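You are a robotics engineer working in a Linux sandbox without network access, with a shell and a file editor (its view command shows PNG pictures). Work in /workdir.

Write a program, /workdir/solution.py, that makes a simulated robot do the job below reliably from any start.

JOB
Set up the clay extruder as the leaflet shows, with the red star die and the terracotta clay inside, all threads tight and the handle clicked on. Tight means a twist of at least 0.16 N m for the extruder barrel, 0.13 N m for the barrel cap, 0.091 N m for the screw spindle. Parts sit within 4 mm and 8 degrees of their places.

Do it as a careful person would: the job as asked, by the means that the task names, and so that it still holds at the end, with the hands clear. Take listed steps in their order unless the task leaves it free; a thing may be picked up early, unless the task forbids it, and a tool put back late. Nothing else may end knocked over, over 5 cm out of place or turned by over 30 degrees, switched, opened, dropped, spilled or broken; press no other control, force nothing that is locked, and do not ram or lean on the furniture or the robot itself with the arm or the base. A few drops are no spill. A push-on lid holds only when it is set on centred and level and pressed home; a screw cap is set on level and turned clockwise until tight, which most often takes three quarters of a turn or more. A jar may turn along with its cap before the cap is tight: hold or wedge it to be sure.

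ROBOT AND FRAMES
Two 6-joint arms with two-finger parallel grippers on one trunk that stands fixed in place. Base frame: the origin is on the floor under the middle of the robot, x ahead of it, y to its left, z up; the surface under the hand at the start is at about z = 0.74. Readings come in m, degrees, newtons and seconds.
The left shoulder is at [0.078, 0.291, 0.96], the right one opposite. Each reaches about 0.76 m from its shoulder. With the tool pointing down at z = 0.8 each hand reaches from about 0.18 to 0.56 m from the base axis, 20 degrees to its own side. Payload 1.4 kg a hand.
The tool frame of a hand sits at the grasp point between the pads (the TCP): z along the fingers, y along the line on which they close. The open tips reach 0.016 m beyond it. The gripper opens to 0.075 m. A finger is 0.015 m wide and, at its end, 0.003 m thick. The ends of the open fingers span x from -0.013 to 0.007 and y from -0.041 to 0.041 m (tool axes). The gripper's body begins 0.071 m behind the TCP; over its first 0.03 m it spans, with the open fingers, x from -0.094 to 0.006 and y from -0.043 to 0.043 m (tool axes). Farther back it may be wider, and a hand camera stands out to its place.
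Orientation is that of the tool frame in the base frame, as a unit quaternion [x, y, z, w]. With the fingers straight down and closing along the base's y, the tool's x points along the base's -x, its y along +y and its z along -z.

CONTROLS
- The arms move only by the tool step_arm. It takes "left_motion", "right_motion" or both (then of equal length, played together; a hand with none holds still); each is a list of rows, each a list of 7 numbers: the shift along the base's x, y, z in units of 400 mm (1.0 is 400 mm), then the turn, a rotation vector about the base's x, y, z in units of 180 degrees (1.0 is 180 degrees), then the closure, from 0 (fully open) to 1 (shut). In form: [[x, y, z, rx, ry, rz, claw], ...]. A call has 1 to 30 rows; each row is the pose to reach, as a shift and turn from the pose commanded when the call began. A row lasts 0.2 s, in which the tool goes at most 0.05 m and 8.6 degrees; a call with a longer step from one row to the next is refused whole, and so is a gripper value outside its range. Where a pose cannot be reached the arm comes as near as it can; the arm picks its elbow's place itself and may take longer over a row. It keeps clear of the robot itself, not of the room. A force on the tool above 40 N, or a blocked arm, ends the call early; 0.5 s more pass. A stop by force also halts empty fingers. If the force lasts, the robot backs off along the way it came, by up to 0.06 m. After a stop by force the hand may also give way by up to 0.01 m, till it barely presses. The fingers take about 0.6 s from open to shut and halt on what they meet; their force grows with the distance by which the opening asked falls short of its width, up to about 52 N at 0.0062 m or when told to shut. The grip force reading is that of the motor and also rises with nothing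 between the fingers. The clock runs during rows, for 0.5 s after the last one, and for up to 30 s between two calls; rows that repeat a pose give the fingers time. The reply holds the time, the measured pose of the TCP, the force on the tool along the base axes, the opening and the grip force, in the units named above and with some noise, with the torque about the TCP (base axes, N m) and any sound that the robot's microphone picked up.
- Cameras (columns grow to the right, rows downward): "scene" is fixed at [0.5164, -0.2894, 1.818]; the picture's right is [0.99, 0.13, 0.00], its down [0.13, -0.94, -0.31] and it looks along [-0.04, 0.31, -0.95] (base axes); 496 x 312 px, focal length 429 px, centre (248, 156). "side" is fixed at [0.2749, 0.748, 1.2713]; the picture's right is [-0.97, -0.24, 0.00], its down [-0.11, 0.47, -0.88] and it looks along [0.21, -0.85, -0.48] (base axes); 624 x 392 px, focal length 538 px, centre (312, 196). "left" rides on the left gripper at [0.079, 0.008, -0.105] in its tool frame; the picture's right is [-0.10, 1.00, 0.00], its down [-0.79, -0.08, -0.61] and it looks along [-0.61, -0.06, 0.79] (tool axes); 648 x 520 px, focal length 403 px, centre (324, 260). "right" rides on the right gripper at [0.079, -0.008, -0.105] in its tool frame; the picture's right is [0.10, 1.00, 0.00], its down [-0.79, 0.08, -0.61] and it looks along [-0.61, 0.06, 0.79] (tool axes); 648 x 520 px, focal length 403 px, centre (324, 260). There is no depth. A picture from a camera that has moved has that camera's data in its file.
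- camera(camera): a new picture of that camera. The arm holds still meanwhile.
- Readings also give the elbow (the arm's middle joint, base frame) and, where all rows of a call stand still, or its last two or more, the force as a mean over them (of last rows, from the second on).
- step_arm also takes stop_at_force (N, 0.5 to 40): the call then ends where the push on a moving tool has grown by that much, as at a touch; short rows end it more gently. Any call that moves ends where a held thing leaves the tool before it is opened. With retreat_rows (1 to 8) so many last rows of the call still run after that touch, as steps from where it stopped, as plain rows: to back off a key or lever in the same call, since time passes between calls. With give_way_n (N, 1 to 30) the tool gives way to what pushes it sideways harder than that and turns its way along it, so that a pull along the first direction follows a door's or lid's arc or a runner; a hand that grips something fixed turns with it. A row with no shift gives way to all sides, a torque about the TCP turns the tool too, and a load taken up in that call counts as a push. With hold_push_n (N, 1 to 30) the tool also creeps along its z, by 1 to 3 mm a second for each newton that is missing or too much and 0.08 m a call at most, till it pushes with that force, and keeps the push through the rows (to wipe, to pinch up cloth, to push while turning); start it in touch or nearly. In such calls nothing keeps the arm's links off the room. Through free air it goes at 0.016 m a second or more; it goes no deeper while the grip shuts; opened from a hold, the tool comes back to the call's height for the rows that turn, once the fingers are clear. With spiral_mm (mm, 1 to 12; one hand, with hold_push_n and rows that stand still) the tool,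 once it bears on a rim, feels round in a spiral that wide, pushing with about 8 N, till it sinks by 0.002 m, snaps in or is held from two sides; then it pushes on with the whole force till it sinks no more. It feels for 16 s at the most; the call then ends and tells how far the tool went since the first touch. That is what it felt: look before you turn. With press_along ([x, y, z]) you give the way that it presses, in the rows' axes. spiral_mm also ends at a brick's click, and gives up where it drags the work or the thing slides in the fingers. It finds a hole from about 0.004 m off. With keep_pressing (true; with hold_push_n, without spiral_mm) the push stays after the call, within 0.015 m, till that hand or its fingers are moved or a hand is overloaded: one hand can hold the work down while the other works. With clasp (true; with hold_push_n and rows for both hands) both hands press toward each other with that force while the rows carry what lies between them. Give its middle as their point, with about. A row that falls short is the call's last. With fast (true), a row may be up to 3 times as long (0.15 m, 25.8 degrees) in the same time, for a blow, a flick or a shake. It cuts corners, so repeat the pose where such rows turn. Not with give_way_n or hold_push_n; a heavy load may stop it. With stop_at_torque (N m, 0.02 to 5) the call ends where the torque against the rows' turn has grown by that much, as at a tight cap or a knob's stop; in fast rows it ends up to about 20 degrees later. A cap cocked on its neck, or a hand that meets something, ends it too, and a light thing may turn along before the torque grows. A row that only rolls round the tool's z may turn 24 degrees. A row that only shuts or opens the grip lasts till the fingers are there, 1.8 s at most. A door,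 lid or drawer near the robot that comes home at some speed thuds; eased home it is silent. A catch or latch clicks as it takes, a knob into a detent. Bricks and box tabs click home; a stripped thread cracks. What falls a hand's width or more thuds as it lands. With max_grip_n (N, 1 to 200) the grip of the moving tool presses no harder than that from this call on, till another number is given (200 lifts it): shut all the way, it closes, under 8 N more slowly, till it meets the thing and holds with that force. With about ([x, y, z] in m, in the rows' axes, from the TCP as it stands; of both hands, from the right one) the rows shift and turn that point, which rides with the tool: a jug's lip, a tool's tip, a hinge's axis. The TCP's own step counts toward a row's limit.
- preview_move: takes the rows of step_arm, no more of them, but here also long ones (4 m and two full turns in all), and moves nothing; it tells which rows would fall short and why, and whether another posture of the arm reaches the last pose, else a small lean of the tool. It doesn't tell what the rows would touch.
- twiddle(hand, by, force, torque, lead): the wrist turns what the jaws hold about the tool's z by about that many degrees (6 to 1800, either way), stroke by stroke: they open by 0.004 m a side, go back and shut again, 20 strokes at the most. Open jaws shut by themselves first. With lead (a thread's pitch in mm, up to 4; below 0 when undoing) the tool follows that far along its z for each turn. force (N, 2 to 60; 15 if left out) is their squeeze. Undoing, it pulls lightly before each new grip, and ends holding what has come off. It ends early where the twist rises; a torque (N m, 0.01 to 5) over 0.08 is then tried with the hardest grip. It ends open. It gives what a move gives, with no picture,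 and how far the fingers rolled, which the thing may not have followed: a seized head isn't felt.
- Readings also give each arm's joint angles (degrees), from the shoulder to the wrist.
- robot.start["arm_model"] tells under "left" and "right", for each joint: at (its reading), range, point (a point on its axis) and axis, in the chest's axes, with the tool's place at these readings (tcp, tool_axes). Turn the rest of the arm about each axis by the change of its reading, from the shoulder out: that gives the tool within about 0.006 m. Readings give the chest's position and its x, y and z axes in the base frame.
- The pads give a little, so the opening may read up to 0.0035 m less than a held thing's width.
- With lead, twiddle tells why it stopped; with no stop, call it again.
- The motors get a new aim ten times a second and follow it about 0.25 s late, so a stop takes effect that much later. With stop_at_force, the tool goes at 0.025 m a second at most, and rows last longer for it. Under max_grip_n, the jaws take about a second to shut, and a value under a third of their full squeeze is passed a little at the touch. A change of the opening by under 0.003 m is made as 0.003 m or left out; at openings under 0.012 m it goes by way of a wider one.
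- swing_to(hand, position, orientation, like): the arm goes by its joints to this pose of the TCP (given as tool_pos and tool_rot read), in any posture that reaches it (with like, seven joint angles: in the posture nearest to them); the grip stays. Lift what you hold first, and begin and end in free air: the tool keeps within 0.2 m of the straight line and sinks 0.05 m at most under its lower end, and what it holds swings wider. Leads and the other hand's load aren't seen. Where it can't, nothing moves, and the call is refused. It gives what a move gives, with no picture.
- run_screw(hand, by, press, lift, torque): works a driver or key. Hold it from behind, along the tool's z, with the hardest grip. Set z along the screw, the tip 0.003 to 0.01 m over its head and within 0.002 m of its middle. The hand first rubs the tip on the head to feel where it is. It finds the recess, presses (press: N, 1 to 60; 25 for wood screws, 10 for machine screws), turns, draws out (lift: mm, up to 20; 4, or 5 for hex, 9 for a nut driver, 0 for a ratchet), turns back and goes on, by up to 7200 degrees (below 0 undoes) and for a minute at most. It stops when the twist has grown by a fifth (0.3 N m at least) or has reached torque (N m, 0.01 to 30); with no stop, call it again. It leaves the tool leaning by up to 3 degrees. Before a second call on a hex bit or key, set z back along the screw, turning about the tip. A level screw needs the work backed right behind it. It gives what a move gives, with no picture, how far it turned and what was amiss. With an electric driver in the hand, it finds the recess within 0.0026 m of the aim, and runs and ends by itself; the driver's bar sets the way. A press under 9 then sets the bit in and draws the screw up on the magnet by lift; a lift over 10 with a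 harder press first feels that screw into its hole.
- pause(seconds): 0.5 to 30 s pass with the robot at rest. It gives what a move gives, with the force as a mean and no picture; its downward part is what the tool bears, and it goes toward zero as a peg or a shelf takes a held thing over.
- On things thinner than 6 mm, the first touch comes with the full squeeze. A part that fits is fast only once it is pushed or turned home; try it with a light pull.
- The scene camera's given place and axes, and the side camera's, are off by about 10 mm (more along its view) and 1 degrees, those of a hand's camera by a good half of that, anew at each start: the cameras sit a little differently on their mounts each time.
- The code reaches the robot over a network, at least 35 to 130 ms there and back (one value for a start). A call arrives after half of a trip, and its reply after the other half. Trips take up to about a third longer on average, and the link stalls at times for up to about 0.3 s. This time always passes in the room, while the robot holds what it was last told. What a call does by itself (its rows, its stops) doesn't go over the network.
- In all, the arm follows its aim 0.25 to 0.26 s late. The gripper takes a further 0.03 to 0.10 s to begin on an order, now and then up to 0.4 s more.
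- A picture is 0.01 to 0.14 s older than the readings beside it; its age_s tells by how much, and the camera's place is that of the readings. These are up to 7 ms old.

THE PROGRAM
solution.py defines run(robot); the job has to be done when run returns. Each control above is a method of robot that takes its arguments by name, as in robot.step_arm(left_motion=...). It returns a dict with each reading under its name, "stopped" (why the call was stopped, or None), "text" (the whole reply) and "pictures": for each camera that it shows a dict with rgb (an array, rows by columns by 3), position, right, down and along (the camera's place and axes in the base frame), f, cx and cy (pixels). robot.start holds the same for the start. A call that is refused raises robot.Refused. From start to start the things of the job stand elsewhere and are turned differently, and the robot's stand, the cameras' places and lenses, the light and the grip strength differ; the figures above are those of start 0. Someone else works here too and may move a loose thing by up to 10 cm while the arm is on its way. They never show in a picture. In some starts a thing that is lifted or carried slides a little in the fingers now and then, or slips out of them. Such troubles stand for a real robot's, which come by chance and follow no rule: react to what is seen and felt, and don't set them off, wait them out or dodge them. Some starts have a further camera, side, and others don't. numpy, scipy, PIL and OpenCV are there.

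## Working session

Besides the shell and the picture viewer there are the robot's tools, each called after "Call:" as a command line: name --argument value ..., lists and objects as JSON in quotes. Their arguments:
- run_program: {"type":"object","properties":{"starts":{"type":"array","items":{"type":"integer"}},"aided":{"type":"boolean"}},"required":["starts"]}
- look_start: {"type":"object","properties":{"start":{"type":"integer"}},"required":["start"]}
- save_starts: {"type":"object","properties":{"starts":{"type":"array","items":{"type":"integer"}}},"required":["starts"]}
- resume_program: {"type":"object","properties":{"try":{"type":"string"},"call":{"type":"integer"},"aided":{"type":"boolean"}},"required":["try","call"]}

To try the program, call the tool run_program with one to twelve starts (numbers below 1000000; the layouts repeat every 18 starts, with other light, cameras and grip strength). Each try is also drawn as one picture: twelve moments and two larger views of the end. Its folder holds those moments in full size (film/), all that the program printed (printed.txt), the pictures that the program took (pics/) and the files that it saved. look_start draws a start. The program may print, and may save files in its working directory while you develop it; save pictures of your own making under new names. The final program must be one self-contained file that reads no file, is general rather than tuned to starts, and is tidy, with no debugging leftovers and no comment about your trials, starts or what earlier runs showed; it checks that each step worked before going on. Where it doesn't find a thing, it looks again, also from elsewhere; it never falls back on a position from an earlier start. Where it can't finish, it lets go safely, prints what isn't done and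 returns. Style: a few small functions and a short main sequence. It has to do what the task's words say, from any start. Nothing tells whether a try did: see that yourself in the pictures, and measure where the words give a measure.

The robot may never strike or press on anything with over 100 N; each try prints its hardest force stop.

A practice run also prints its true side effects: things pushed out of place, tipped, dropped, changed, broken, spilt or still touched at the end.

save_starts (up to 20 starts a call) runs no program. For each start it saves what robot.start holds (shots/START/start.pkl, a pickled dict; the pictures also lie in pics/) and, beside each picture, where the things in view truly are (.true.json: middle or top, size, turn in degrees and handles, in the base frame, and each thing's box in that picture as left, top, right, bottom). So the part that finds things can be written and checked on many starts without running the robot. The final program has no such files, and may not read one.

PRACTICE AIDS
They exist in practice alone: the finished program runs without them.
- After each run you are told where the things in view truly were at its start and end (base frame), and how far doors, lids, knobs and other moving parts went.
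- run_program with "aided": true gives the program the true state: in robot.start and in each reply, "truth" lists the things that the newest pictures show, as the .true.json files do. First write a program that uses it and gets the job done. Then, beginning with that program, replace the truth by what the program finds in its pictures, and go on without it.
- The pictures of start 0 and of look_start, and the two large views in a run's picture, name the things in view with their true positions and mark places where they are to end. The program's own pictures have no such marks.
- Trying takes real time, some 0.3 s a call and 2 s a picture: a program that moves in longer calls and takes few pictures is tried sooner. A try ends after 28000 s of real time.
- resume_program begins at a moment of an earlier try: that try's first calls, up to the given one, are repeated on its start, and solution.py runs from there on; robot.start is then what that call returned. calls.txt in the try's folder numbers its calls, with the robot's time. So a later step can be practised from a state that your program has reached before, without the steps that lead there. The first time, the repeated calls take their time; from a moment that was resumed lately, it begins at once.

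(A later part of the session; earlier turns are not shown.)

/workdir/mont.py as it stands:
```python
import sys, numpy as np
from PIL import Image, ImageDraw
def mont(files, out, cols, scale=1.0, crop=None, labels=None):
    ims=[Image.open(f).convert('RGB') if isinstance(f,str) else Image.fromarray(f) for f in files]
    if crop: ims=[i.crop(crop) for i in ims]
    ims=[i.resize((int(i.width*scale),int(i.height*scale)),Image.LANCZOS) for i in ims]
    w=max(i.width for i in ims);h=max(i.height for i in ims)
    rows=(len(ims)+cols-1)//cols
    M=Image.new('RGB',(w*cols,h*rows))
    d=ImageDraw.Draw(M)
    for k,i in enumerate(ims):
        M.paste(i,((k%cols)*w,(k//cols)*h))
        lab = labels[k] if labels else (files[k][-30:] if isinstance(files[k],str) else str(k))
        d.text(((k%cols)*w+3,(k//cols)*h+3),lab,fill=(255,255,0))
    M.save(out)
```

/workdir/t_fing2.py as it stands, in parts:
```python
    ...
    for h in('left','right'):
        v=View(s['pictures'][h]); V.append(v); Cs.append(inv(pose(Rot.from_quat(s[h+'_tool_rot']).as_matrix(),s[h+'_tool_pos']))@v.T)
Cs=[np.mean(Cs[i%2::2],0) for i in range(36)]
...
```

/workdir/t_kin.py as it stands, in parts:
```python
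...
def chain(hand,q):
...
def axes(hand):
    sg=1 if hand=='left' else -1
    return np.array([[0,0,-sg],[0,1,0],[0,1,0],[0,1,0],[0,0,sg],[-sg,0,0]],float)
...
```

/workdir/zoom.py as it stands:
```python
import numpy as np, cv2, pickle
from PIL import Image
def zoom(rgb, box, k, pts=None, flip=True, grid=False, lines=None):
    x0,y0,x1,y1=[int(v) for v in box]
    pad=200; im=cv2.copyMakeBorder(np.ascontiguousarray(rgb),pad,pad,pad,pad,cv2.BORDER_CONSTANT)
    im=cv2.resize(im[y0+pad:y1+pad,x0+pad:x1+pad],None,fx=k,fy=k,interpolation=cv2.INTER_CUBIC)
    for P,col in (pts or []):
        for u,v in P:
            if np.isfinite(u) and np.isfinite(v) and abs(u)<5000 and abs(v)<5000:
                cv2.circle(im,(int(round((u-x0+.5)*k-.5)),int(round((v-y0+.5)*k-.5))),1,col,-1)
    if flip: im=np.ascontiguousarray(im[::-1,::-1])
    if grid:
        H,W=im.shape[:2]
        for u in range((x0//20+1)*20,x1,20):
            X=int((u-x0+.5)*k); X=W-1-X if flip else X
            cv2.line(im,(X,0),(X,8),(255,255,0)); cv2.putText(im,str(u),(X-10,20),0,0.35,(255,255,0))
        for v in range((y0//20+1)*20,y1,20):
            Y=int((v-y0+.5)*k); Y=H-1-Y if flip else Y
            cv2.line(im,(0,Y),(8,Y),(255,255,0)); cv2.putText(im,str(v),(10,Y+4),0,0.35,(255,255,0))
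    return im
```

```bash
cd /workdir && cat > t_kp.py <<'E'
import pickle,numpy as np
from t_kin import chain,axes
np.set_printoptions(precision=3,suppress=True,linewidth=200)
L=[l for l in pickle.load(open('runs/006_start9/log.pkl','rb')) if 'qc' in l]
X=[];Y=[];tags=[]
for l in L:
    r=l['read'];q=np.delete(r['left_joint angles'],2); Ts=chain('left',q); p=Ts[-1][:3,3]
    A=np.array([T[:3,:3]@a for T,a in zip(Ts,axes('left'))]); J=np.c_[np.cross(A,p-np.array([T[:3,3] for T in Ts[:6]])),A]
    X.append(-J@np.r_[r['left_force'],r['left_moment']]); Y.append(l['qc']-q); tags.append(l['tag'])
X=np.array(X);Y=np.array(Y);tags=np.array(tags)
for j in range(6):
    m=tags=='pause'
    k=np.polyfit(X[m,j],Y[m,j],1); print(j,k,np.std(Y[m,j]-np.polyval(k,X[m,j])),np.std((Y[:,j]-np.polyval(k,X[:,j]))[tags=='j']), 57.3/k[0])
print(np.c_[X,Y][tags=='pause'])
E
python3 t_kp.py
```

```text
0 [ 0.57  -0.036] 0.18810999113262972 0.19826893662948294 100.47770537944825
1 [-2.087 -0.73 ] 0.5273847593817595 1.022323495548274 -27.46196528257553
2 [ 0.375 -0.105] 0.23889739796704362 0.24407498899543717 152.82074251072012
3 [0.544 0.014] 0.30629963302126756 0.30106723915746214 105.30440309773837
4 [3.076 0.077] 0.33571585425226974 0.3644549728818148 18.626414740172667
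5 [2.814 0.164] 0.5306225527459296 0.5238562467790306 20.362577267414334
[[-0.003 -0.785 -2.919 -2.118 -0.034  0.053 -0.355  1.129 -0.863 -1.465  0.079  0.598]
 [ 0.098  0.214  2.628  2.073 -0.152  0.085  0.245 -1.571  0.537  1.235 -0.821  0.398]
 [-0.111 -0.299  1.29   1.205 -0.064  0.017  0.205 -1.631  0.597  0.795 -0.681  0.658]
 [-0.361 -0.726 -2.917 -2.14   0.2   -0.081 -0.395  1.169 -0.903 -1.605  1.019 -0.442]
 [ 0.749  0.326  2.433  1.899 -0.383  0.137  0.205 -1.731  0.897  0.995 -0.881  0.658]
 [-0.057 -1.178 -3.417 -2.366  0.12  -0.051 -0.295  1.369 -1.503 -1.105  0.919 -0.542]
 [ 0.254  0.118  2.009  1.62  -0.21   0.073  0.205 -1.131  0.197  1.295 -0.881  0.558]
 [-0.3   -1.289 -3.039 -2.038  0.209 -0.161 -0.295  1.669 -1.403 -1.405  0.619 -0.842]
 [ 0.212  0.644  2.641  1.933 -0.206  0.1   -0.095 -1.431  0.797  0.995 -0.681  0.558]
 [ 0.202 -0.128 -0.4   -0.217 -0.109  0.118  0.287  0.398  0.019  0.583  0.5    0.687]
 [ 0.417  0.322  1.828  1.44  -0.297 -0.043  0.387 -1.502  0.719  0.783 -0.7    0.687]
 [ 0.546  0.233  1.956  1.638 -0.392 -0.019  0.147 -1.262  0.679  0.443 -0.96   0.447]
 [-0.488 -0.718 -2.438 -1.74   0.351  0.033 -0.253  1.038 -1.021 -0.957  0.74  -0.553]
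 [ 0.306  0.216  1.831  1.546 -0.257 -0.1    0.347 -1.562  0.879  0.743 -0.76   0.447]
 [-0.414 -0.781 -2.542 -1.785  0.316 -0.021 -0.153  1.138 -1.421 -0.457  0.94  -0.553]
 [ 0.358  0.335  2.326  1.908 -0.294 -0.091  0.347 -1.362  0.779  0.743 -0.86   0.847]
 [-0.159 -0.647 -2.23  -1.617  0.186  0.042 -0.253  1.338 -1.221 -0.757  0.94  -0.753]
 [ 0.277  0.291  1.588  1.245 -0.257 -0.002 -0.053 -1.162  0.579  0.743 -1.06   0.347]]
```

```bash
cd /workdir && cat > t_f3.py <<'E'
from vis0 import *; from zoom import zoom; from mont import mont; import pickle
L=pickle.load(open('runs/006_start9/log.pkl','rb'))
L=[l for l in L if l['tag']=='finger']
ims=[np.ascontiguousarray(l['pic']['rgb'][::-1,::-1]) for l in L]
mont([ims[i] for i in (0,1,2,3,4,6)],'v/a.png',3,.9)
E
python3 t_f3.py
```

```text
(no output)
```

View /workdir/v/a.png

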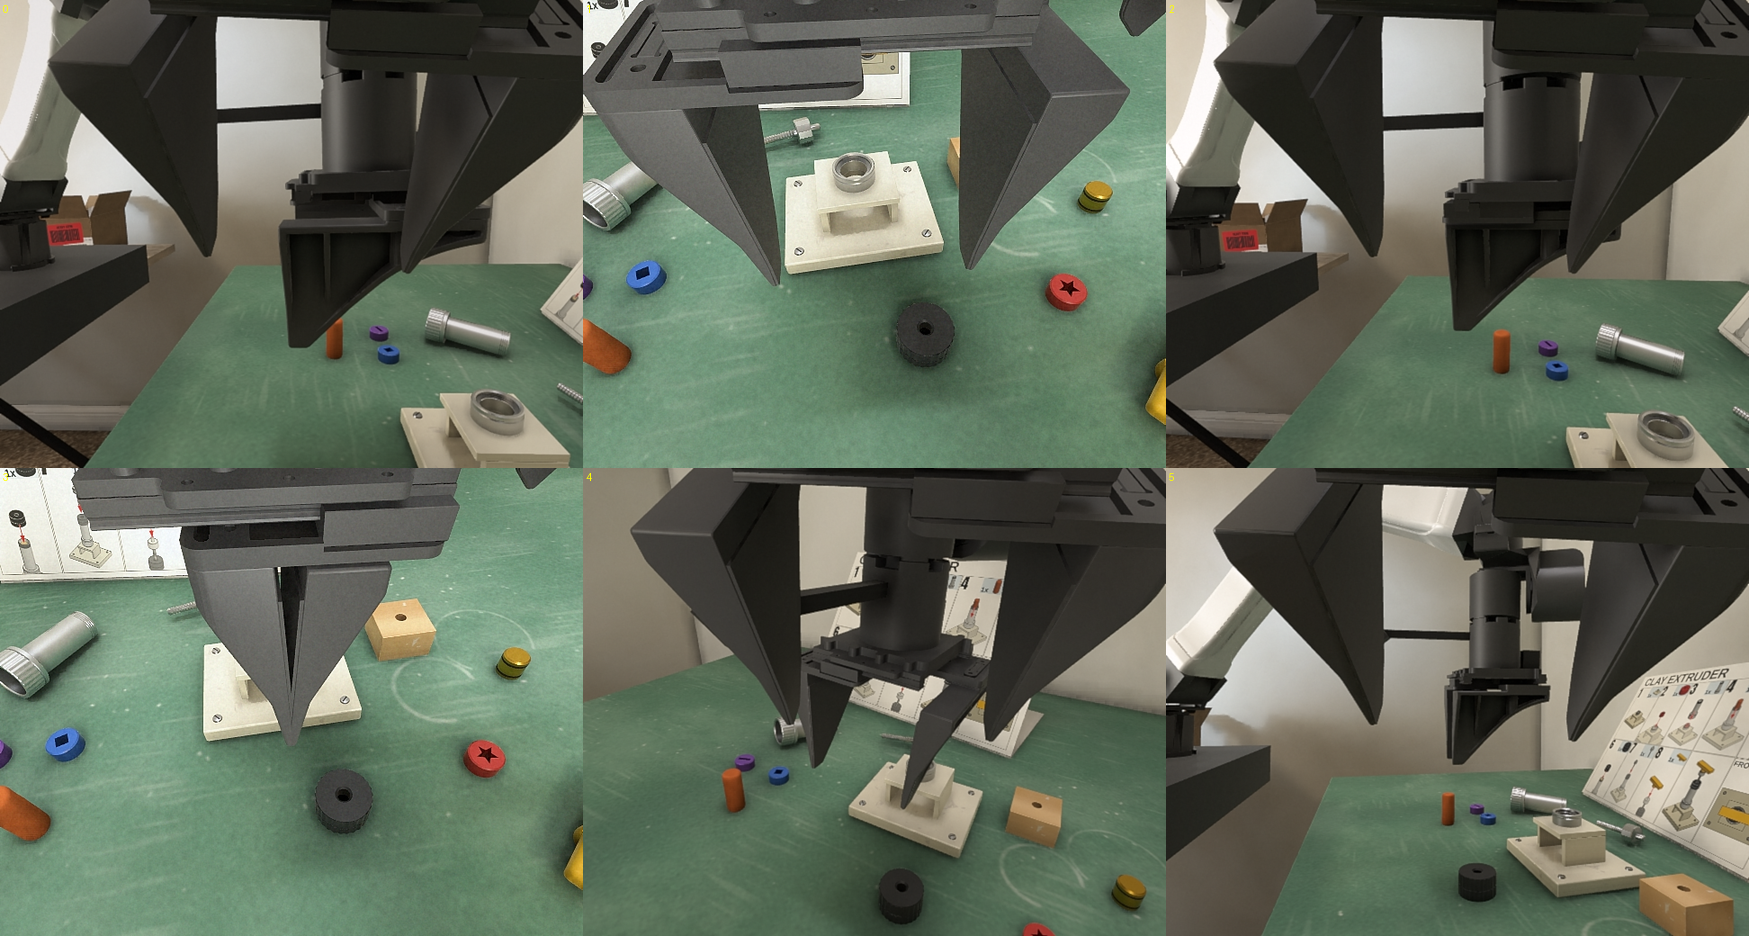

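```bash
mkdir -p /workdir/src && cd /workdir && cat > src/a_geom.py <<'E'
"""Sets up the clay extruder: die, barrel, clay, piston, cap, spindle and handle.

Lengths are in mm and angles in degrees; a pose is a 4 x 4 matrix in the base frame.
The left arm assembles. The right arm fetches far parts and watches from the side.
"""
import itertools
import math

import cv2
import numpy as np
from numpy.linalg import inv, norm
from scipy.spatial import ConvexHull
from scipy.spatial.transform import Rotation

TABLE = 740.0


class Setback(Exception):
    """A step did not work."""


# ---------------------------------------------------------------- poses and shapes

def frame(x=0.0, y=0.0, z=0.0, rx=0.0, ry=0.0, rz=0.0):
    """The pose with this shift and this rotation vector."""
    pose = np.eye(4)
    pose[:3, :3] = cv2.Rodrigues(np.radians([rx, ry, rz]))[0]
    pose[:3, 3] = x, y, z
    return pose


def apply(pose, points):
    return np.asarray(points) @ pose[:3, :3].T + pose[:3, 3]


def change(start, end):
    """The shift and the rotation vector, in base axes, from one pose to another."""
    turn = Rotation.from_matrix(end[:3, :3] @ start[:3, :3].T).as_rotvec(degrees=True)
    return np.r_[end[:3, 3] - start[:3, 3], turn]


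def changed(pose, step):
    moved = frame(0, 0, 0, *step[3:]) @ pose
    moved[:3, 3] = pose[:3, 3] + step[:3]
    return moved


def raised(pose, height):
    return frame(z=height) @ pose


def line(start, end, pace=30.0):
    """Poses along the straight way to end, at most pace mm or pace / 5 degrees apart."""
    step = change(start, end)
    count = math.ceil(max(norm(step[:3]), 5 * norm(step[3:]), 1e-6) / pace)
    return [changed(start, step * (i + 1) / count) for i in range(count)]


def pointing(yaw, pitch):
    """A tool that points down, pitched forward and then turned about the vertical."""
    return frame(rz=yaw) @ frame(ry=180 - pitch)


class Solid:
    """A convex body."""

    def __init__(self, points):
        hull = ConvexHull(np.array(points, float))
        self.corners = hull.points[hull.vertices]
        self.planes = np.unique(hull.equations.round(4), axis=0)

    def hides(self, eye, points, grow):
        along = (points - eye) @ self.planes[:, :3].T
        reach = grow - self.planes[:, :3] @ eye - self.planes[:, 3]
        cuts = reach / np.where(abs(along) < 1e-9, 1e-9, along)
        enter = np.where(along < 0, cuts, 0).max(1)
        leave = np.where(along >= 0, cuts, 9).min(1)
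        return (enter < leave) & (enter < 1)


def disc(radius, low, high, bevel=0.5, sides=48):
    rings = [(radius - bevel, low), (radius, low + bevel), (radius, high - bevel), (radius - bevel, high)]
    angles = np.arange(sides) * 2 * np.pi / sides
    return Solid([(r * math.cos(a), r * math.sin(a), z) for r, z in rings for a in angles])


def box(low, high, bevel=0.5):
    middle, half = np.add(high, low) / 2, np.subtract(high, low) / 2
    return Solid([middle + (half - bevel * (1 - axis)) * side
                  for side in itertools.product((-1, 1), repeat=3) for axis in np.eye(3)])


class Body:
    """Solids at a pose. The blind ones hide what lies behind them but give no outline."""

    def __init__(self, solids, pose=None, blind=()):
        self.solids, self.pose, self.blind = list(solids), pose, list(blind)


def fingers(pose, gap):
    """The two fingers of a gripper with its tool frame at pose."""
    def both(points):
        return [Solid([(x, side * (gap / 2 + y), z) for x, y, z in points]) for side in (1, -1)]
    tip = [(6, 0, 15), (-6.1, 0, 15), (6, 2.9, 15), (-6.1, 2.9, 15), (6, 0, 0), (6, 5.6, 0), (-19.7, .6, 0), (-19.7, 3, 0)]
    shank = tip[4:] + [(6, 1, -25), (6, 16.2, -25), (-42.3, 1.7, -25), (-42.3, 5, -25)]
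    root = [(x, y, z) for x in (7, -44) for y in (0, 18) for z in (-23,)] + \
           [(x, y, -75) for x in (7, -90) for y in (0, 36)]
    return Body(both(tip) + both(shank), pose, both(root))


E
cat > src/b_arm.py <<'E'
# ---------------------------------------------------------------- arms

JOINT_LOW = np.array([-148, -88, 2, -88, 2, -118.0])
JOINT_HIGH = np.array([173, 118, 175, 88, 178, 118.0])
FRICTION = np.array([0.33, 1.4, 0.88, 1.15, 0.88, 0.57])   # by which a moving joint trails its aim
SAG = np.array([0, -0.2, -0.2, -0.05, 0, 0])
UPPER_ARM, FOREARM, WRIST, HAND = 264.0, (245.0, 60.0), 74.0, (44.0, 0.0, 166.3)
OPEN = 75.0


def links(sign, q):
    """The poses of an arm's six links and of its tool; sign is 1 for the left arm, -1 for the right."""
    steps = [frame(60, 300 * sign, 960, rz=-sign * q[0]), frame(20, ry=q[1]), frame(z=UPPER_ARM, ry=q[2] - 90),
             frame(FOREARM[0], 0, FOREARM[1], ry=q[3]), frame(WRIST, rz=sign * (q[4] - 90)),
             frame(rx=-sign * q[5]), frame(HAND[2], 0, -HAND[0], ry=90)]
    return list(itertools.accumulate(steps, np.matmul))


def angles(sign, pose):
    """The joint angles for a tool pose. Out of reach, the elbow comes out below its range."""
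    x, y, z = apply(pose, np.negative(HAND)) - (60, 300 * sign, 960)
    azimuth = math.degrees(math.atan2(y, x))
    tool = frame(rz=-azimuth)[:3, :3] @ pose[:3, :3]
    pitch = (math.degrees(math.atan2(-tool[2, 2], tool[0, 2])) + 90) % 360 - 90
    side = math.degrees(math.asin(max(-1, min(1, tool[1, 2]))))
    out = math.hypot(x, y) - 20 - WRIST * math.cos(math.radians(pitch))
    up = z + WRIST * math.sin(math.radians(pitch))
    lower, span = math.hypot(*FOREARM), max(math.hypot(out, up), 50)
    beyond = max(0, span - (UPPER_ARM + lower - 0.01))
    span -= beyond
    shoulder = math.degrees(math.atan2(out, up) - math.acos((UPPER_ARM**2 + span**2 - lower**2) / (2 * UPPER_ARM * span)))
    elbow = 180 - math.degrees(math.acos((UPPER_ARM**2 + lower**2 - span**2) / (2 * UPPER_ARM * lower))
                               - math.atan2(FOREARM[1], FOREARM[0]))
    rest = (frame(ry=pitch) @ frame(rz=side) @ frame(ry=90))[:3, :3].T @ tool
    roll = math.degrees(math.atan2(rest[1, 0], rest[0, 0]))
    return np.array([-sign * azimuth, shoulder, elbow - 15 * bool(beyond) - beyond,
                     pitch + 90 - shoulder - elbow, 90 + sign * side, -sign * roll])


def camera_pose(picture):
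    u, _, vt = np.linalg.svd(np.transpose([picture["right"], picture["down"], picture["along"]]))
    pose = frame(*np.multiply(picture["position"], 1000))
    pose[:3, :3] = u @ vt
    return pose


class Arm:
    """An arm that moves in true coordinates: joint zero errors and friction are allowed for."""

    def __init__(self, robot, side):
        self.robot, self.side, self.sign = robot, side, 1 if side == "left" else -1
        self.zero = np.zeros(6)
        self.take(robot.start)
        self.aim, self.claw = self.joints.copy(), 0.0
        self.drawn_mount = inv(self.pose) @ camera_pose(robot.start["pictures"][side])
        self.mount = self.drawn_mount

    def take(self, reply):
        read = frame(*np.multiply(reply[self.side + "_tool_pos"], 1000))
        read[:3, :3] = Rotation.from_quat(reply[self.side + "_tool_rot"]).as_matrix()
        self.joints = angles(self.sign, read)
        self.gap = 1000 * reply[self.side + "_finger_gap"]
        self.reply = reply

    def tool_at(self, joints):
        return links(self.sign, joints + self.zero)[-1]

    @property
    def pose(self):
        return self.tool_at(self.joints)

    def joints_for(self, pose):
        return angles(self.sign, pose) - self.zero

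    def slack(self, pose):
        """By how many degrees the pose stays inside the joints' ranges."""
        q = self.joints_for(pose)
        return min((q - JOINT_LOW).min(), (JOINT_HIGH - q).min(), q[2] - 28)

    def send(self, aims, **options):
        """Plays one row for each set of aimed joint angles."""
        start = links(self.sign, self.aim)[-1]
        rows = [[*(change(start, links(self.sign, q)[-1]) / [400, 400, 400, 180, 180, 180]).tolist(), self.claw]
                for q in aims]
        self.take(self.robot.step_arm(**{self.side + "_motion": rows}, **options))
        self.aim = np.array(aims[-1])

    def follow(self, poses, rest=1, **options):
        """Moves through the poses, aiming ahead of each joint by its friction."""
        aims, last, lead = [], self.joints, self.aim - self.joints
        ways = [self.joints_for(pose) for pose in poses]
        run = np.zeros(6)
        for q in ways:
            step = q - last
            run = np.where(step * run >= 0, run + step, np.where(abs(step) > 0.1, step, run))
            wanted = np.where(abs(run) > 0.1, np.sign(run) * FRICTION + SAG, lead)
            if abs(wanted - lead).max() > 0.5:
                aims.append(last + wanted)
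            aims.append(q + wanted)
            last, lead = q, wanted
        aims += aims[-1:] * rest
        for i in range(0, len(aims), 30):
            self.send(aims[i:i + 30], **options)
            if self.reply["stopped"]:
                self.aim = self.joints.copy()
                return False
        sure = abs(run) > 2.5 * FRICTION
        trail = np.clip(self.aim - self.joints, SAG - 1.4 * FRICTION, SAG + 1.4 * FRICTION)
        self.aim = self.joints + np.where(sure, lead, trail)
        return True

    def move(self, *poses, pace=30.0, **options):
        way = [step for a, b in zip((self.pose,) + poses, poses) for step in line(a, b, pace)]
        if not self.follow(way, **options):
            raise Setback(f"the {self.side} arm was stopped: {self.reply['stopped']}")

    def settle(self, pose, point=(0, 0, 0), within=(1.0, 1.5), tries=6):
        """Corrects until the tool's point is where pose puts it, within (sideways, in height)."""
        for _ in range(tries):
            miss = apply(pose, point) - apply(self.pose, point)
            if norm(miss[:2]) < within[0] and abs(miss[2]) < within[1] and norm(change(self.pose, pose)[3:]) < 1.2:
                break
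            self.move(pose)

    def grip(self, gap, force=200):
        """Opens to gap; 0 shuts the fingers with that force."""
        self.claw = float(1 - gap / OPEN)
        self.send([self.aim] * 3, max_grip_n=force)

    def look(self):
        return View(self.robot.camera(camera=self.side)["pictures"][self.side], self)

    def eye_on(self, target, yaw, pitch, distance, below=10.0):
        """The tool pose from which the camera sees target at that distance, below the picture's middle."""
        pose = pointing(yaw, pitch)
        seen = apply(self.mount, distance * np.array([0, -math.sin(math.radians(below)), math.cos(math.radians(below))]))
        return frame(*(np.array(target) - apply(pose, seen))) @ pose


E
cat > src/c_view.py <<'E'
# ---------------------------------------------------------------- pictures and outline fitting

class View:
    """A picture, its camera's pose, and its colours as measured against the table's green."""

    def __init__(self, picture, arm=None):
        self.focus, self.centre = picture["f"], np.array([picture["cx"], picture["cy"]]) - 0.5
        self.pose, self.arm, self.screens = camera_pose(picture), arm, []
        rgb = cv2.GaussianBlur(picture["rgb"].astype(np.float32), (0, 0), 0.7)
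        self.rgb = picture["rgb"]
        self.size = np.array(rgb.shape[1::-1])
        red, green, blue = np.log(rgb + 12).transpose(2, 0, 1)
        cool, warm = green - red, green - blue
        table = (cool > 0.12) & (cool < 0.45) & (warm > 0.05) & (warm < 0.45)
        self.cool, self.warm, self.light = (c - np.median(c[table]) for c in (cool, warm, (red + green + blue) / 3))
        self.off_green = np.clip(np.hypot(self.cool, self.warm) / 0.2, 0, 1)
        self.shades = np.dstack([rgb.mean(2) / 150, 1.5 * cool, 1.5 * warm])
        if arm:
            self.joints, self.gap = angles(arm.sign, self.pose @ inv(arm.drawn_mount)), arm.gap
            self.own_fingers = fingers(None, arm.gap)
            self.screens.append(self.own_fingers)
            self.locate()

    def locate(self):
        """Places a hand camera by its arm's present calibration."""
        self.own_fingers.pose = self.arm.tool_at(self.joints)
        self.pose = self.own_fingers.pose @ self.arm.mount

    def pixels(self, points, pose=np.eye(4)):
        seen = apply(inv(self.pose) @ pose, points)
        return seen[..., :2] / np.maximum(seen[..., 2:], 1) * self.focus + self.centre

    def shows(self, pixels, border=4):
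        return ((pixels > border) & (pixels < self.size - 1 - border)).all(-1)

    def outline(self, body, spacing=3.0):
        """The points of the body that lie on its visible outline, and their normals in the picture."""
        eye, found = apply(inv(body.pose), self.pose[:3, 3]), []
        for solid in body.solids:
            pixels = self.pixels(solid.corners, body.pose)
            first = cv2.convexHull(pixels.astype(np.float32), returnPoints=False)[:, 0]
            second = np.roll(first, -1)
            sides = pixels[second] - pixels[first]
            lengths = norm(sides, axis=1)
            marks = np.arange(spacing / 2, min(lengths.sum(), 4000), spacing)
            k = np.searchsorted(lengths.cumsum(), marks)
            left = ((lengths.cumsum()[k] - marks) / lengths[k])[:, None]
            points = solid.corners[first[k]] * left + solid.corners[second[k]] * (1 - left)
            keep = self.shows(self.pixels(points, body.pose))
            ahead = points + 2 * (eye - points) / norm(eye - points, axis=1, keepdims=True)
            for other in body.solids + body.blind:
                if other is not solid:
                    keep &= ~other.hides(eye, ahead, 0.4)
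            for screen in self.screens:
                if screen is not body:
                    into = inv(screen.pose) @ body.pose
                    for other in screen.solids + screen.blind:
                        keep &= ~other.hides(apply(into, eye), apply(into, ahead), 1.2)
            found.append(np.c_[points, sides[k, ::-1] * [1, -1] / lengths[k, None]][keep])
        found = np.vstack(found)
        return found[:, :3], found[:, 3:]

    def edges(self, body, reach):
        """For each outline point the nearest edge across it: (points, normals, pixels, weights)."""
        points, normals = self.outline(body)
        pixels = self.pixels(points, body.pose)
        if not len(points):
            return points, normals, pixels, np.zeros(0)
        steps = np.arange(-2 * reach - 1, 2 * reach + 1.01, 0.5)
        across = pixels[:, None] + steps[:, None] * normals[:, None]
        along = (normals[:, ::-1] * [1, -1])[:, None]
        profile = sum(sample(self.shades, across + k * along) for k in (-1, 0, 1)) / 3
        slope = norm(profile[:, 2:] - profile[:, :-2], axis=2)
        peaks = (slope[:, 1:-1] >= slope[:, :-2]) & (slope[:, 1:-1] > slope[:, 2:])
        merit = np.minimum(slope[:, 1:-1], 0.1) * peaks * np.exp(-0.5 * (steps[2:-2] / reach) ** 2)
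        best = merit.argmax(1)
        before, top, after = (slope[np.arange(len(best)), best + k] for k in range(3))
        offsets = steps[best + 2] + 0.25 * (before - after) / np.minimum(before - 2 * top + after, -1e-6) * merit.any(1)
        return points, normals, pixels + offsets[:, None] * normals, np.clip((top - 0.015) / 0.05, 0, 1) * merit.any(1)

    def misses(self, body, edges):
        points, normals, pixels, _ = edges
        return ((self.pixels(points, body.pose) - pixels) * normals).sum(1)

    def slide(self, body, reach):
        """The picture shift that best lays the body's outline on the border of the green, and its merit."""
        points, normals = self.outline(body, 6)
        if len(points) < 5:
            return np.zeros(2), 0.0
        shifts = np.mgrid[-reach:reach + 1:2, -reach:reach + 1:2].reshape(2, -1).T
        pixels = self.pixels(points, body.pose) + shifts[:, None]
        soft = cv2.GaussianBlur(self.off_green, (0, 0), 1.5)
        merit = (sample(soft, pixels - 3 * normals) - sample(soft, pixels + 3 * normals)).mean(1)
        return shifts[merit.argmax()], merit.max()


def sample(image, pixels):
    return cv2.remap(image, pixels.astype(np.float32), None, cv2.INTER_LINEAR, borderMode=cv2.BORDER_REPLICATE)


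def solve(misses, x, spread, scale, rounds=2):
    """Robust least squares for x, which is expected to be 0 give or take spread."""
    for _ in range(rounds):
        now = misses(x)
        slopes = np.array([(misses(x + step * 1e-3) - now) * 1e3 for step in np.diag(spread)])
        weighted = slopes / (1 + (now / scale) ** 2)
        x = x - spread * np.linalg.solve(weighted @ slopes.T + np.eye(len(x)), weighted @ now + x / spread)
    return x


def track(pairs, arrange, spread, start=None, reaches=(5, 3, 2, 1.5, 1)):
    """Finds the x for which arrange(x) lays each (view, body) on its edges; gives the shares that fit."""
    spread = np.maximum(spread, 1e-4)
    x = np.zeros(len(spread)) if start is None else np.array(start, float)
    for reach in reaches:
        arrange(x)
        edges = [view.edges(body, reach) for view, body in pairs]

        def misses(x):
            arrange(x)
            return np.concatenate([view.misses(body, e) * e[3] for (view, body), e in zip(pairs, edges)])
        x = solve(misses, x, spread, reach / 2)
    arrange(x)
    return [((abs(view.misses(body, e)) < 1) & (e[3] > 0.2)).sum() / max(len(e[3]), 15)
            for (view, body), e in zip(pairs, edges)]


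def nudging(*items):
    """An arrange function that shifts and turns each (thing, pivot pose) by six numbers of x."""
    before = [inv(pivot) @ thing.pose for thing, pivot in items]

    def arrange(x):
        for (thing, pivot), local, step in zip(items, before, np.reshape(x, (-1, 6))):
            thing.pose = pivot @ frame(*step) @ local
    return arrange


E
cat > dev.py <<'E'
"""dev loader: execs the source modules into this namespace"""
import glob,pickle,sys,os
for _f in sorted(glob.glob('/workdir/src/[a-w]_*.py')): exec(compile(open(_f).read(),_f,'exec'))
from zoom import zoom
from mont import mont
np.set_printoptions(precision=2,suppress=True,linewidth=200)
class Fake:
    def __init__(s,start): s.start=start
def start(n): return pickle.load(open(f'/workdir/shots/{n}/start.pkl','rb'))
def overlay(v,bodies,k=3,pad=25,reach=1):
    pts=[];allp=[]
    for b in bodies:
        e=v.edges(b,reach); u=v.pixels(e[0],b.pose); ok=(abs(v.misses(b,e))<1)&(e[3]>.2)
        pts+=[(u[ok],(255,255,0)),(u[~ok],(255,0,0))]; allp.append(u)
    u=np.vstack(allp)
    if not len(u): u=np.array([[200,200],[300,300.]])
    return zoom(v.rgb,(*(u.min(0)-pad),*(u.max(0)+pad)),k,pts,flip=v.arm is not None)
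E
cat > t_m1.py <<'E'
from dev import *
def mount(arm,views):
    def arrange(x):
        arm.mount=arm.drawn_mount@frame(*x)
        for v in views: v.locate()
    v=views[0]; best=(-9,)
    for dz in range(-15,16,3):
        arrange([0,0,dz,0,0,0]); D,m=v.slide(v.own_fingers,44)
        if m>best[0]: best=(m,[*(-D/v.focus*135),dz,0,0,0])
    sh=track([(v,v.own_fingers) for v in views],arrange,[5,5,6,.3,.3,.4],best[1],reaches=(6,4,3,2,1.5,1))
    return sh,best[0]
ims=[]
for n in range(0,18):
    s=start(n)
    for h in ('left','right'):
        a=Arm(Fake(s),h); v=View(s['pictures'][h],a); r=mount(a,[v]); print(n,h,np.round(r[0],2),round(r[1],2),change(np.eye(4),inv(a.drawn_mount)@a.mount))
        if n<2: ims.append(overlay(v,[v.own_fingers],2))
mont(ims,'v/a.png',2)
E
python3 t_m1.py
```

```text
0 left [0.62] 0.27 [-2.7  -4.38  1.35  0.18 -0.09 -0.59]
0 right [0.5] 0.43 [-1.66 -3.69 -1.64 -0.05  0.04  0.3 ]
1 left [0.52] 0.35 [ 5.48  1.35 -0.88 -0.2   0.04  0.34]
1 right [0.49] 0.36 [-1.42  4.93 -4.29 -0.08 -0.05  0.27]
2 left [0.64] 0.36 [ 3.01  0.56 -7.4  -0.11 -0.   -0.17]
2 right [0.57] 0.47 [-0.18  0.21 -8.8  -0.1   0.02  0.03]
3 left [0.57] 0.48 [ 2.77 -1.18 -8.11 -0.1   0.03  0.25]
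3 right [0.49] 0.33 [-1.6  -2.25  8.43 -0.08  0.01 -0.18]
4 left [0.6] 0.47 [-4.54 -8.32 -6.79  0.19 -0.01  0.33]
4 right [0.68] 0.39 [-5.48  2.04 -6.58 -0.14 -0.1   0.1 ]
5 left [0.55] 0.31 [ -2.87 -12.72  -0.62   0.02  -0.18  -0.3 ]
5 right [0.71] 0.49 [-0.92  6.25 10.22 -0.34  0.08  0.12]
6 left [0.62] 0.33 [-1.8  -0.17 17.86  0.   -0.01  0.46]
6 right [0.61] 0.51 [ 1.88  3.56 -0.8  -0.09 -0.03 -0.1 ]
7 left [0.63] 0.51 [ 5.46  3.05 -6.87 -0.14  0.08 -0.2 ]
7 right [0.64] 0.42 [-2.06  0.17  2.21 -0.19  0.08 -0.01]
8 left [0.48] 0.4 [-1.73 -0.97  0.97  0.04  0.01 -0.04]
8 right [0.66] 0.35 [ 6.91 -7.54 12.59  0.03  0.16  0.2 ]
9 left [0.53] 0.51 [-0.32  0.88 -5.62 -0.06 -0.03 -0.04]
9 right [0.57] 0.39 [ 5.37 -3.91 -2.33 -0.12  0.07 -0.05]
10 left [0.6] 0.46 [ 1.33 -0.66 -0.24 -0.12  0.04 -0.28]
10 right [0.67] 0.47 [ 3.41  1.64  5.11 -0.11  0.04  0.09]
11 left [0.46] 0.52 [ 3.47 -0.07 -4.14 -0.09  0.06 -0.48]
11 right [0.6] 0.39 [ 5.67  1.95 -1.75 -0.23  0.04  0.69]
12 left [0.62] 0.43 [-0.4   2.04 -3.35 -0.12 -0.05  0.62]
12 right [0.61] 0.41 [ 1.22  1.99 -1.25 -0.2   0.01 -0.13]
13 left [0.63] 0.39 [-2.28 -6.17  2.44 -0.14  0.05 -0.25]
13 right [0.63] 0.41 [ 4.18  2.27 12.1  -0.26  0.03 -0.01]
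14 left [0.63] 0.36 [ 0.01  2.06  4.28 -0.14 -0.02 -0.18]
14 right [0.5] 0.42 [-0.5   4.53 -0.86 -0.1  -0.02 -0.4 ]
15 left [0.59] 0.45 [ 5.82 -0.14  4.4  -0.17  0.11  0.81]
15 right [0.6] 0.38 [ 6.89 -4.7   6.85 -0.05  0.13 -0.14]
16 left [0.61] 0.31 [-4.17 -1.17  1.27 -0.13 -0.05 -0.16]
16 right [0.6] 0.36 [ 3.38  4.05 -5.37 -0.14  0.01 -0.17]
17 left [0.58] 0.24 [ 1.65 -5.41 -2.74 -0.01 -0.05 -0.39]
17 right [0.38] 0.31 [-6.04  1.98 -9.18 -0.13 -0.02  0.5 ]
```

View /workdir/v/a.png

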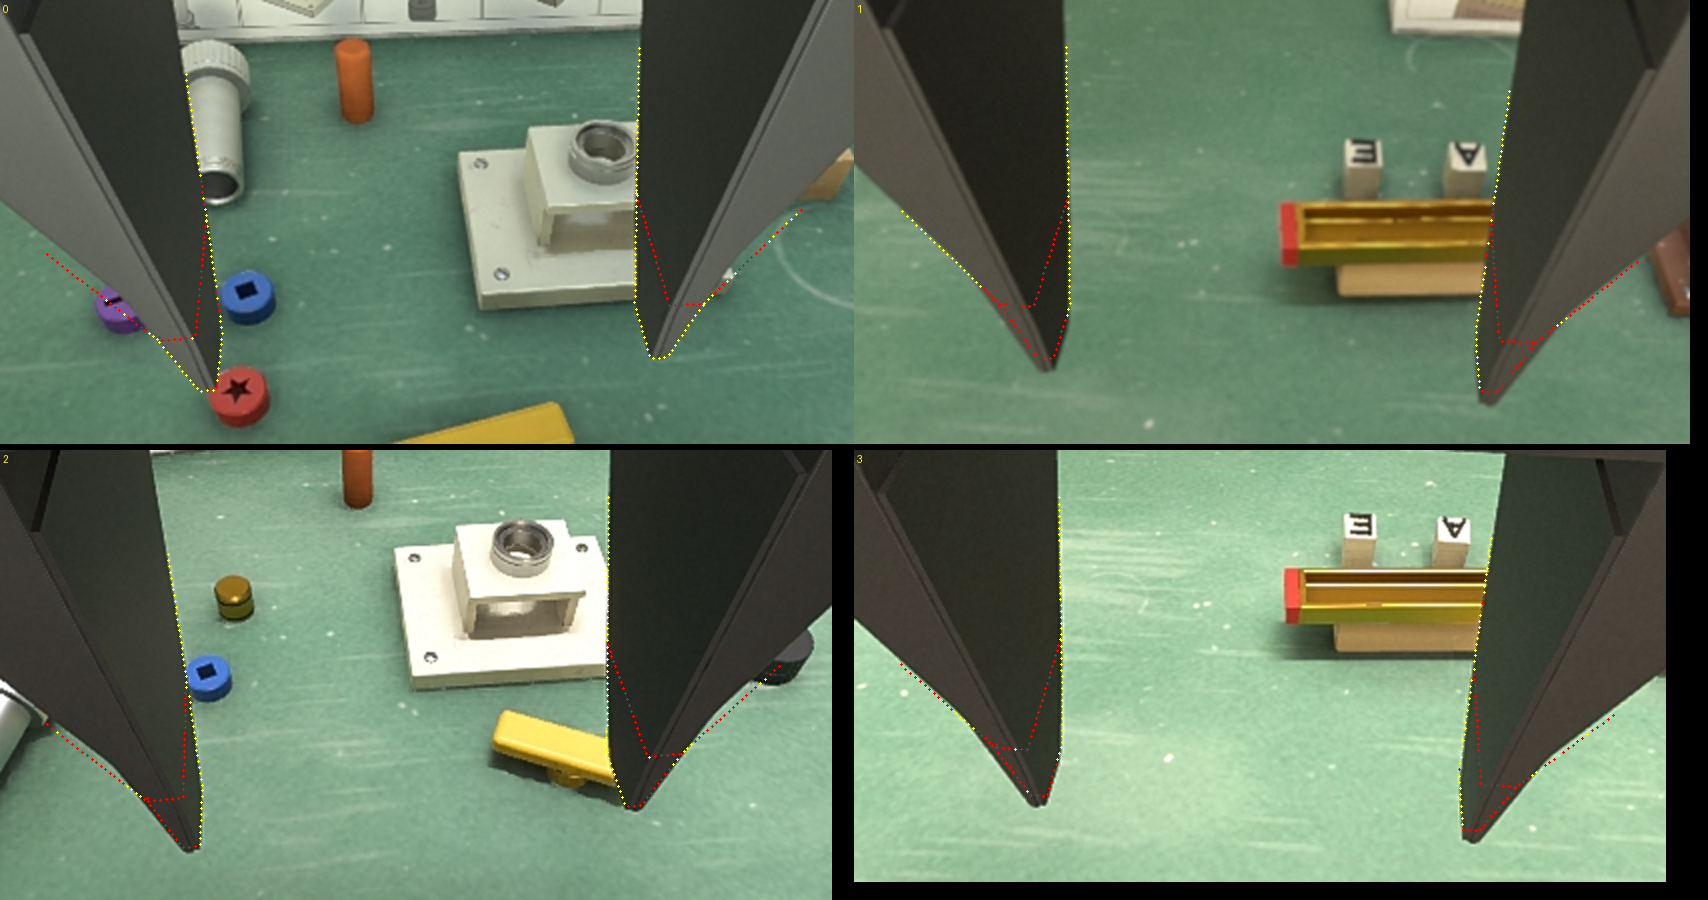

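```bash
cd /workdir && python3 - <<'E'
import re
s=open('src/a_geom.py').read()
i=s.index('class Body:')
s=s[:i]+'''class Body:
    """Solids at a pose."""

    def __init__(self, solids, pose=None):
        self.solids, self.pose = list(solids), pose

    def contour(self, view, spacing):
        """Points that the view sees on the solids' borders, each with the border's direction."""
        eye, found = apply(inv(self.pose), view.pose[:3, 3]), []
        for solid in self.solids:
            pixels = view.pixels(solid.corners, self.pose)
            ring = cv2.convexHull(pixels.astype(np.float32), returnPoints=False)[:, 0]
            marks = along_line(solid.corners[[*ring, ring[0]]], view, self.pose, spacing)
            for other in self.solids:
                if other is not solid:
                    marks = marks[~other.hides(eye, marks[:, :3], 0.4)]
            found.append(marks)
        return np.vstack(found)


class Fingers(Body):
    """The two fingers of a gripper, with the border that its own camera sees."""

    BORDER = [(-37.7, 1.5, -20), (-6.1, 0, 15), (6, 0, 15), (6, 2.9, 15), (6, 5.0, 2), (6, 7, -4), (6, 10, -12), (6, 16.2, -25)]

    def __init__(self, pose, gap):
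        tip = [(x, y, z) for z, back, thick in ((15, -6, 3), (-4, -24, 7)) for x in (6, back) for y in (0, thick)]
        shank = tip[4:] + [(x, y, z) for z in (-55, -75) for x in (6, -75) for y in (0, 32)]
        self.sides = [np.array([1, side, 1]) for side in (1, -1)]
        self.middle = np.array([0, gap / 2, 0])
        super().__init__([Solid((piece + self.middle) * side) for piece in (tip, shank) for side in self.sides], pose)

    def contour(self, view, spacing):
        return np.vstack([along_line(((self.BORDER + self.middle) * side)[::side[1]], view, self.pose, spacing)
                          for side in self.sides])


def along_line(corners, view, pose, spacing):
    """Rows of (point, normal in the picture), spacing pixels apart along a polyline."""
    sides = np.diff(view.pixels(corners, pose), axis=0)
    lengths = norm(sides, axis=1)
    marks = np.arange(spacing / 2, min(lengths.sum(), 4000), spacing)
    k = np.searchsorted(lengths.cumsum(), marks)
    left = ((lengths.cumsum()[k] - marks) / lengths[k])[:, None]
    return np.c_[corners[k] * left + corners[k + 1] * (1 - left), sides[k, ::-1] * [1, -1] / lengths[k, None]]


'''
s=s.replace('''    def hides(self, eye, points, grow):
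        along = (points - eye) @ self.planes[:, :3].T''','''    def hides(self, eye, points, grow):
        """Whether the solid, grown a little, stands between the eye and each point."""
        along = (points - eye) @ self.planes[:, :3].T''').replace("return (enter < leave) & (enter < 1)","return (enter < leave) & (enter < 1 - 2 / norm(points - eye, axis=1))")
open('src/a_geom.py','w').write(s)
s=open('src/c_view.py').read()
i=s.index('        eye, found = apply(inv(body.pose)'); j=s.index('    def edges(')
s=s[:i]+'''        marks = body.contour(self, spacing)
        marks = marks[self.shows(self.pixels(marks[:, :3], body.pose))]
        for screen in self.screens:
            if screen is not body:
                eye = apply(inv(screen.pose), self.pose[:3, 3])
                for solid in screen.solids:
                    marks = marks[~solid.hides(eye, apply(inv(screen.pose) @ body.pose, marks[:, :3]), 1.2)]
        return marks[:, :3], marks[:, 3:]

'''+s[j:]
s=s.replace('fingers(None, arm.gap)','Fingers(None, arm.gap)')
open('src/c_view.py','w').write(s)
E
cat > t_m1.py <<'E'
from dev import *
def mount(arm,views,sig):
    def arrange(x):
        arm.mount=arm.drawn_mount@frame(*x)
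        for v in views: v.locate()
    v=views[0]; best=(-9,)
    for dz in range(-18,19,3):
        arrange([0,0,dz,0,0,0]); D,m=v.slide(v.own_fingers,50)
        if m>best[0]: best=(m,[*(-D/v.focus*(135-dz)),dz,0,0,0])
    sh=track([(v,v.own_fingers) for v in views],arrange,sig,best[1],reaches=(6,4,3,2,1.5,1))
    return sh[0],best[0],arrange
V=[]
for n in range(0,18):
    s=start(n)
    for h in ('left','right'):
        a=Arm(Fake(s),h); V.append(View(s['pictures'][h],a))
B=np.array(Fingers.BORDER,float)
free=[(0,0),(0,1),(1,0),(3,1),(4,1),(5,1),(6,1),(7,1),('z',0),('x',0)]
def setb(g):
    b=B.copy()
    for (i,j),d in zip(free,g):
        if i=='z': b[1:4,2]+=d
        elif i=='x': b[2:,0]+=d
        else: b[i,j]+=d
    Fingers.BORDER=b; return b
g=np.zeros(len(free))
for it in range(5):
    setb(g); sig=np.array([5,5,6,.3,.3,.4])*(1 if it>2 else np.array([1,1,1,.02,.02,1]))
    R=[mount(v.arm,[v],sig) for v in V]; X=np.array([change(np.eye(4),inv(v.arm.drawn_mount)@v.arm.mount) for v in V])
    print(np.round([r[0] for r in R],2).min(),np.mean([r[0] for r in R]).round(2),min(r[1] for r in R),X.mean(0),X.std(0))
    H=np.eye(len(g))*.05;b=np.zeros(len(g))
    for v,r,x in zip(V,R,X):
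        if r[0]<.5: continue
        b0=setb(g); r[2](x); P,N,q,w=v.edges(v.own_fingers,1.5)
        # barycentric coordinates on the polyline
        Q=np.abs(P*[0,1,0])+P*[1,0,1]-[0,v.gap/2,0]; sg=np.sign(P[:,1])
        D=np.diff(b0,axis=0); t=np.clip(((Q[:,None]-b0[:-1])*D).sum(2)/(D*D).sum(1),0,1); k=norm(b0[:-1]+t[...,None]*D-Q[:,None],axis=2).argmin(1); t=t[np.arange(len(k)),k][:,None]
        def res(g,x):
            bb=setb(g); r[2](x); PP=(bb[k]*(1-t)+bb[k+1]*t+[0,v.gap/2,0]); PP[:,1]*=sg
            return np.r_[v.misses(v.own_fingers,(PP,N,q,w))*w,x/sig]
        r0=res(g,x); W=1/np.sqrt(1+r0**2); W[-6:]=1
        Jg=np.array([(res(g+.02*e,x)-r0)/.02 for e in np.eye(len(g))]).T*W[:,None]; Jx=np.array([(res(g,x+.002*e)-r0)/.002 for e in np.eye(6)]).T*W[:,None]
        A=Jg-Jx@np.linalg.pinv(Jx)@Jg; H+=A.T@A; b+=A.T@(r0*W); r[2](x)
    gl=g; g=g-np.linalg.solve(H,b); print(setb(g).round(2).tolist())
setb(gl); print(X[[0,1,4,5,18,19]]); print(np.round([r[0] for r in R],2))
mont([overlay(V[i],[V[i].own_fingers],2) for i in np.argsort([r[0] for r in R])[[0,1,2,20]]],'v/a.png',2,.8)
E
python3 t_m1.py
```

```text
0.61 0.7 0.3010544 [ 0.68 -1.31  0.62 -0.   -0.   -0.01] [3.89 3.97 6.27 0.   0.   0.35]
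[[-38.86, 1.9, -20.0], [-6.41, 0.0, 14.14], [5.38, 0.0, 14.14], [5.38, 2.99, 14.14], [5.38, 5.35, 2.0], [5.38, 6.87, -4.0], [5.38, 9.45, -12.0], [5.38, 15.04, -25.0]]
0.69 0.78 0.3183464 [ 0.68 -0.13 -0.17 -0.    0.    0.  ] [3.89 3.9  6.34 0.   0.   0.4 ]
[[-38.33, 2.05, -20.0], [-6.04, 0.0, 12.98], [5.13, 0.0, 12.98], [5.13, 3.73, 12.98], [5.13, 6.45, 2.0], [5.13, 7.12, -4.0], [5.13, 9.05, -12.0], [5.13, 14.57, -25.0]]
0.84 0.91 0.33910203 [ 0.69  0.87 -1.43 -0.   -0.    0.01] [3.9  3.9  6.37 0.   0.   0.4 ]
[[-38.5, 2.07, -20.0], [-5.78, 0.0, 13.12], [5.3, 0.0, 13.12], [5.3, 4.17, 13.12], [5.3, 6.24, 2.0], [5.3, 7.24, -4.0], [5.3, 8.88, -12.0], [5.3, 14.38, -25.0]]
0.9 0.94 0.34168848 [ 0.69  0.71 -1.46 -0.05  0.    0.01] [3.71 3.8  6.38 0.19 0.14 0.38]
[[-38.54, 2.06, -20.0], [-5.7, 0.0, 13.23], [5.53, 0.0, 13.23], [5.53, 4.02, 13.23], [5.53, 6.03, 2.0], [5.53, 7.06, -4.0], [5.53, 8.62, -12.0], [5.53, 14.09, -25.0]]
0.91 0.94 0.3428662 [ 0.69  0.77 -1.41 -0.02  0.    0.02] [3.69 3.77 6.38 0.19 0.15 0.38]
[[-37.99, 1.86, -20.0], [-5.73, 0.0, 13.6], [5.85, 0.0, 13.6], [5.85, 3.69, 13.6], [5.85, 5.74, 2.0], [5.85, 6.79, -4.0], [5.85, 8.31, -12.0], [5.85, 13.76, -25.0]]
[[ -2.75  -3.57  -0.51   0.32  -0.09  -0.61]
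 [ -1.29  -0.43  -3.92   0.31  -0.11   0.45]
 [  2.98   0.83  -9.14  -0.1   -0.    -0.36]
 [  0.16   3.04 -11.08  -0.04  -0.12   0.13]
 [ -0.65   1.79  -7.49  -0.22   0.1   -0.11]
 [  5.41  -3.69  -4.05  -0.16   0.09   0.01]]
[0.91 0.92 0.95 0.95 0.92 0.94 0.96 0.95 0.94 0.95 0.93 0.94 0.95 0.96 0.96 0.94 0.96 0.94 0.97 0.92 0.94 0.95 0.95 0.92 0.95 0.97 0.93 0.96 0.93 0.97 0.94 0.96 0.93 0.94 0.92 0.95]
```

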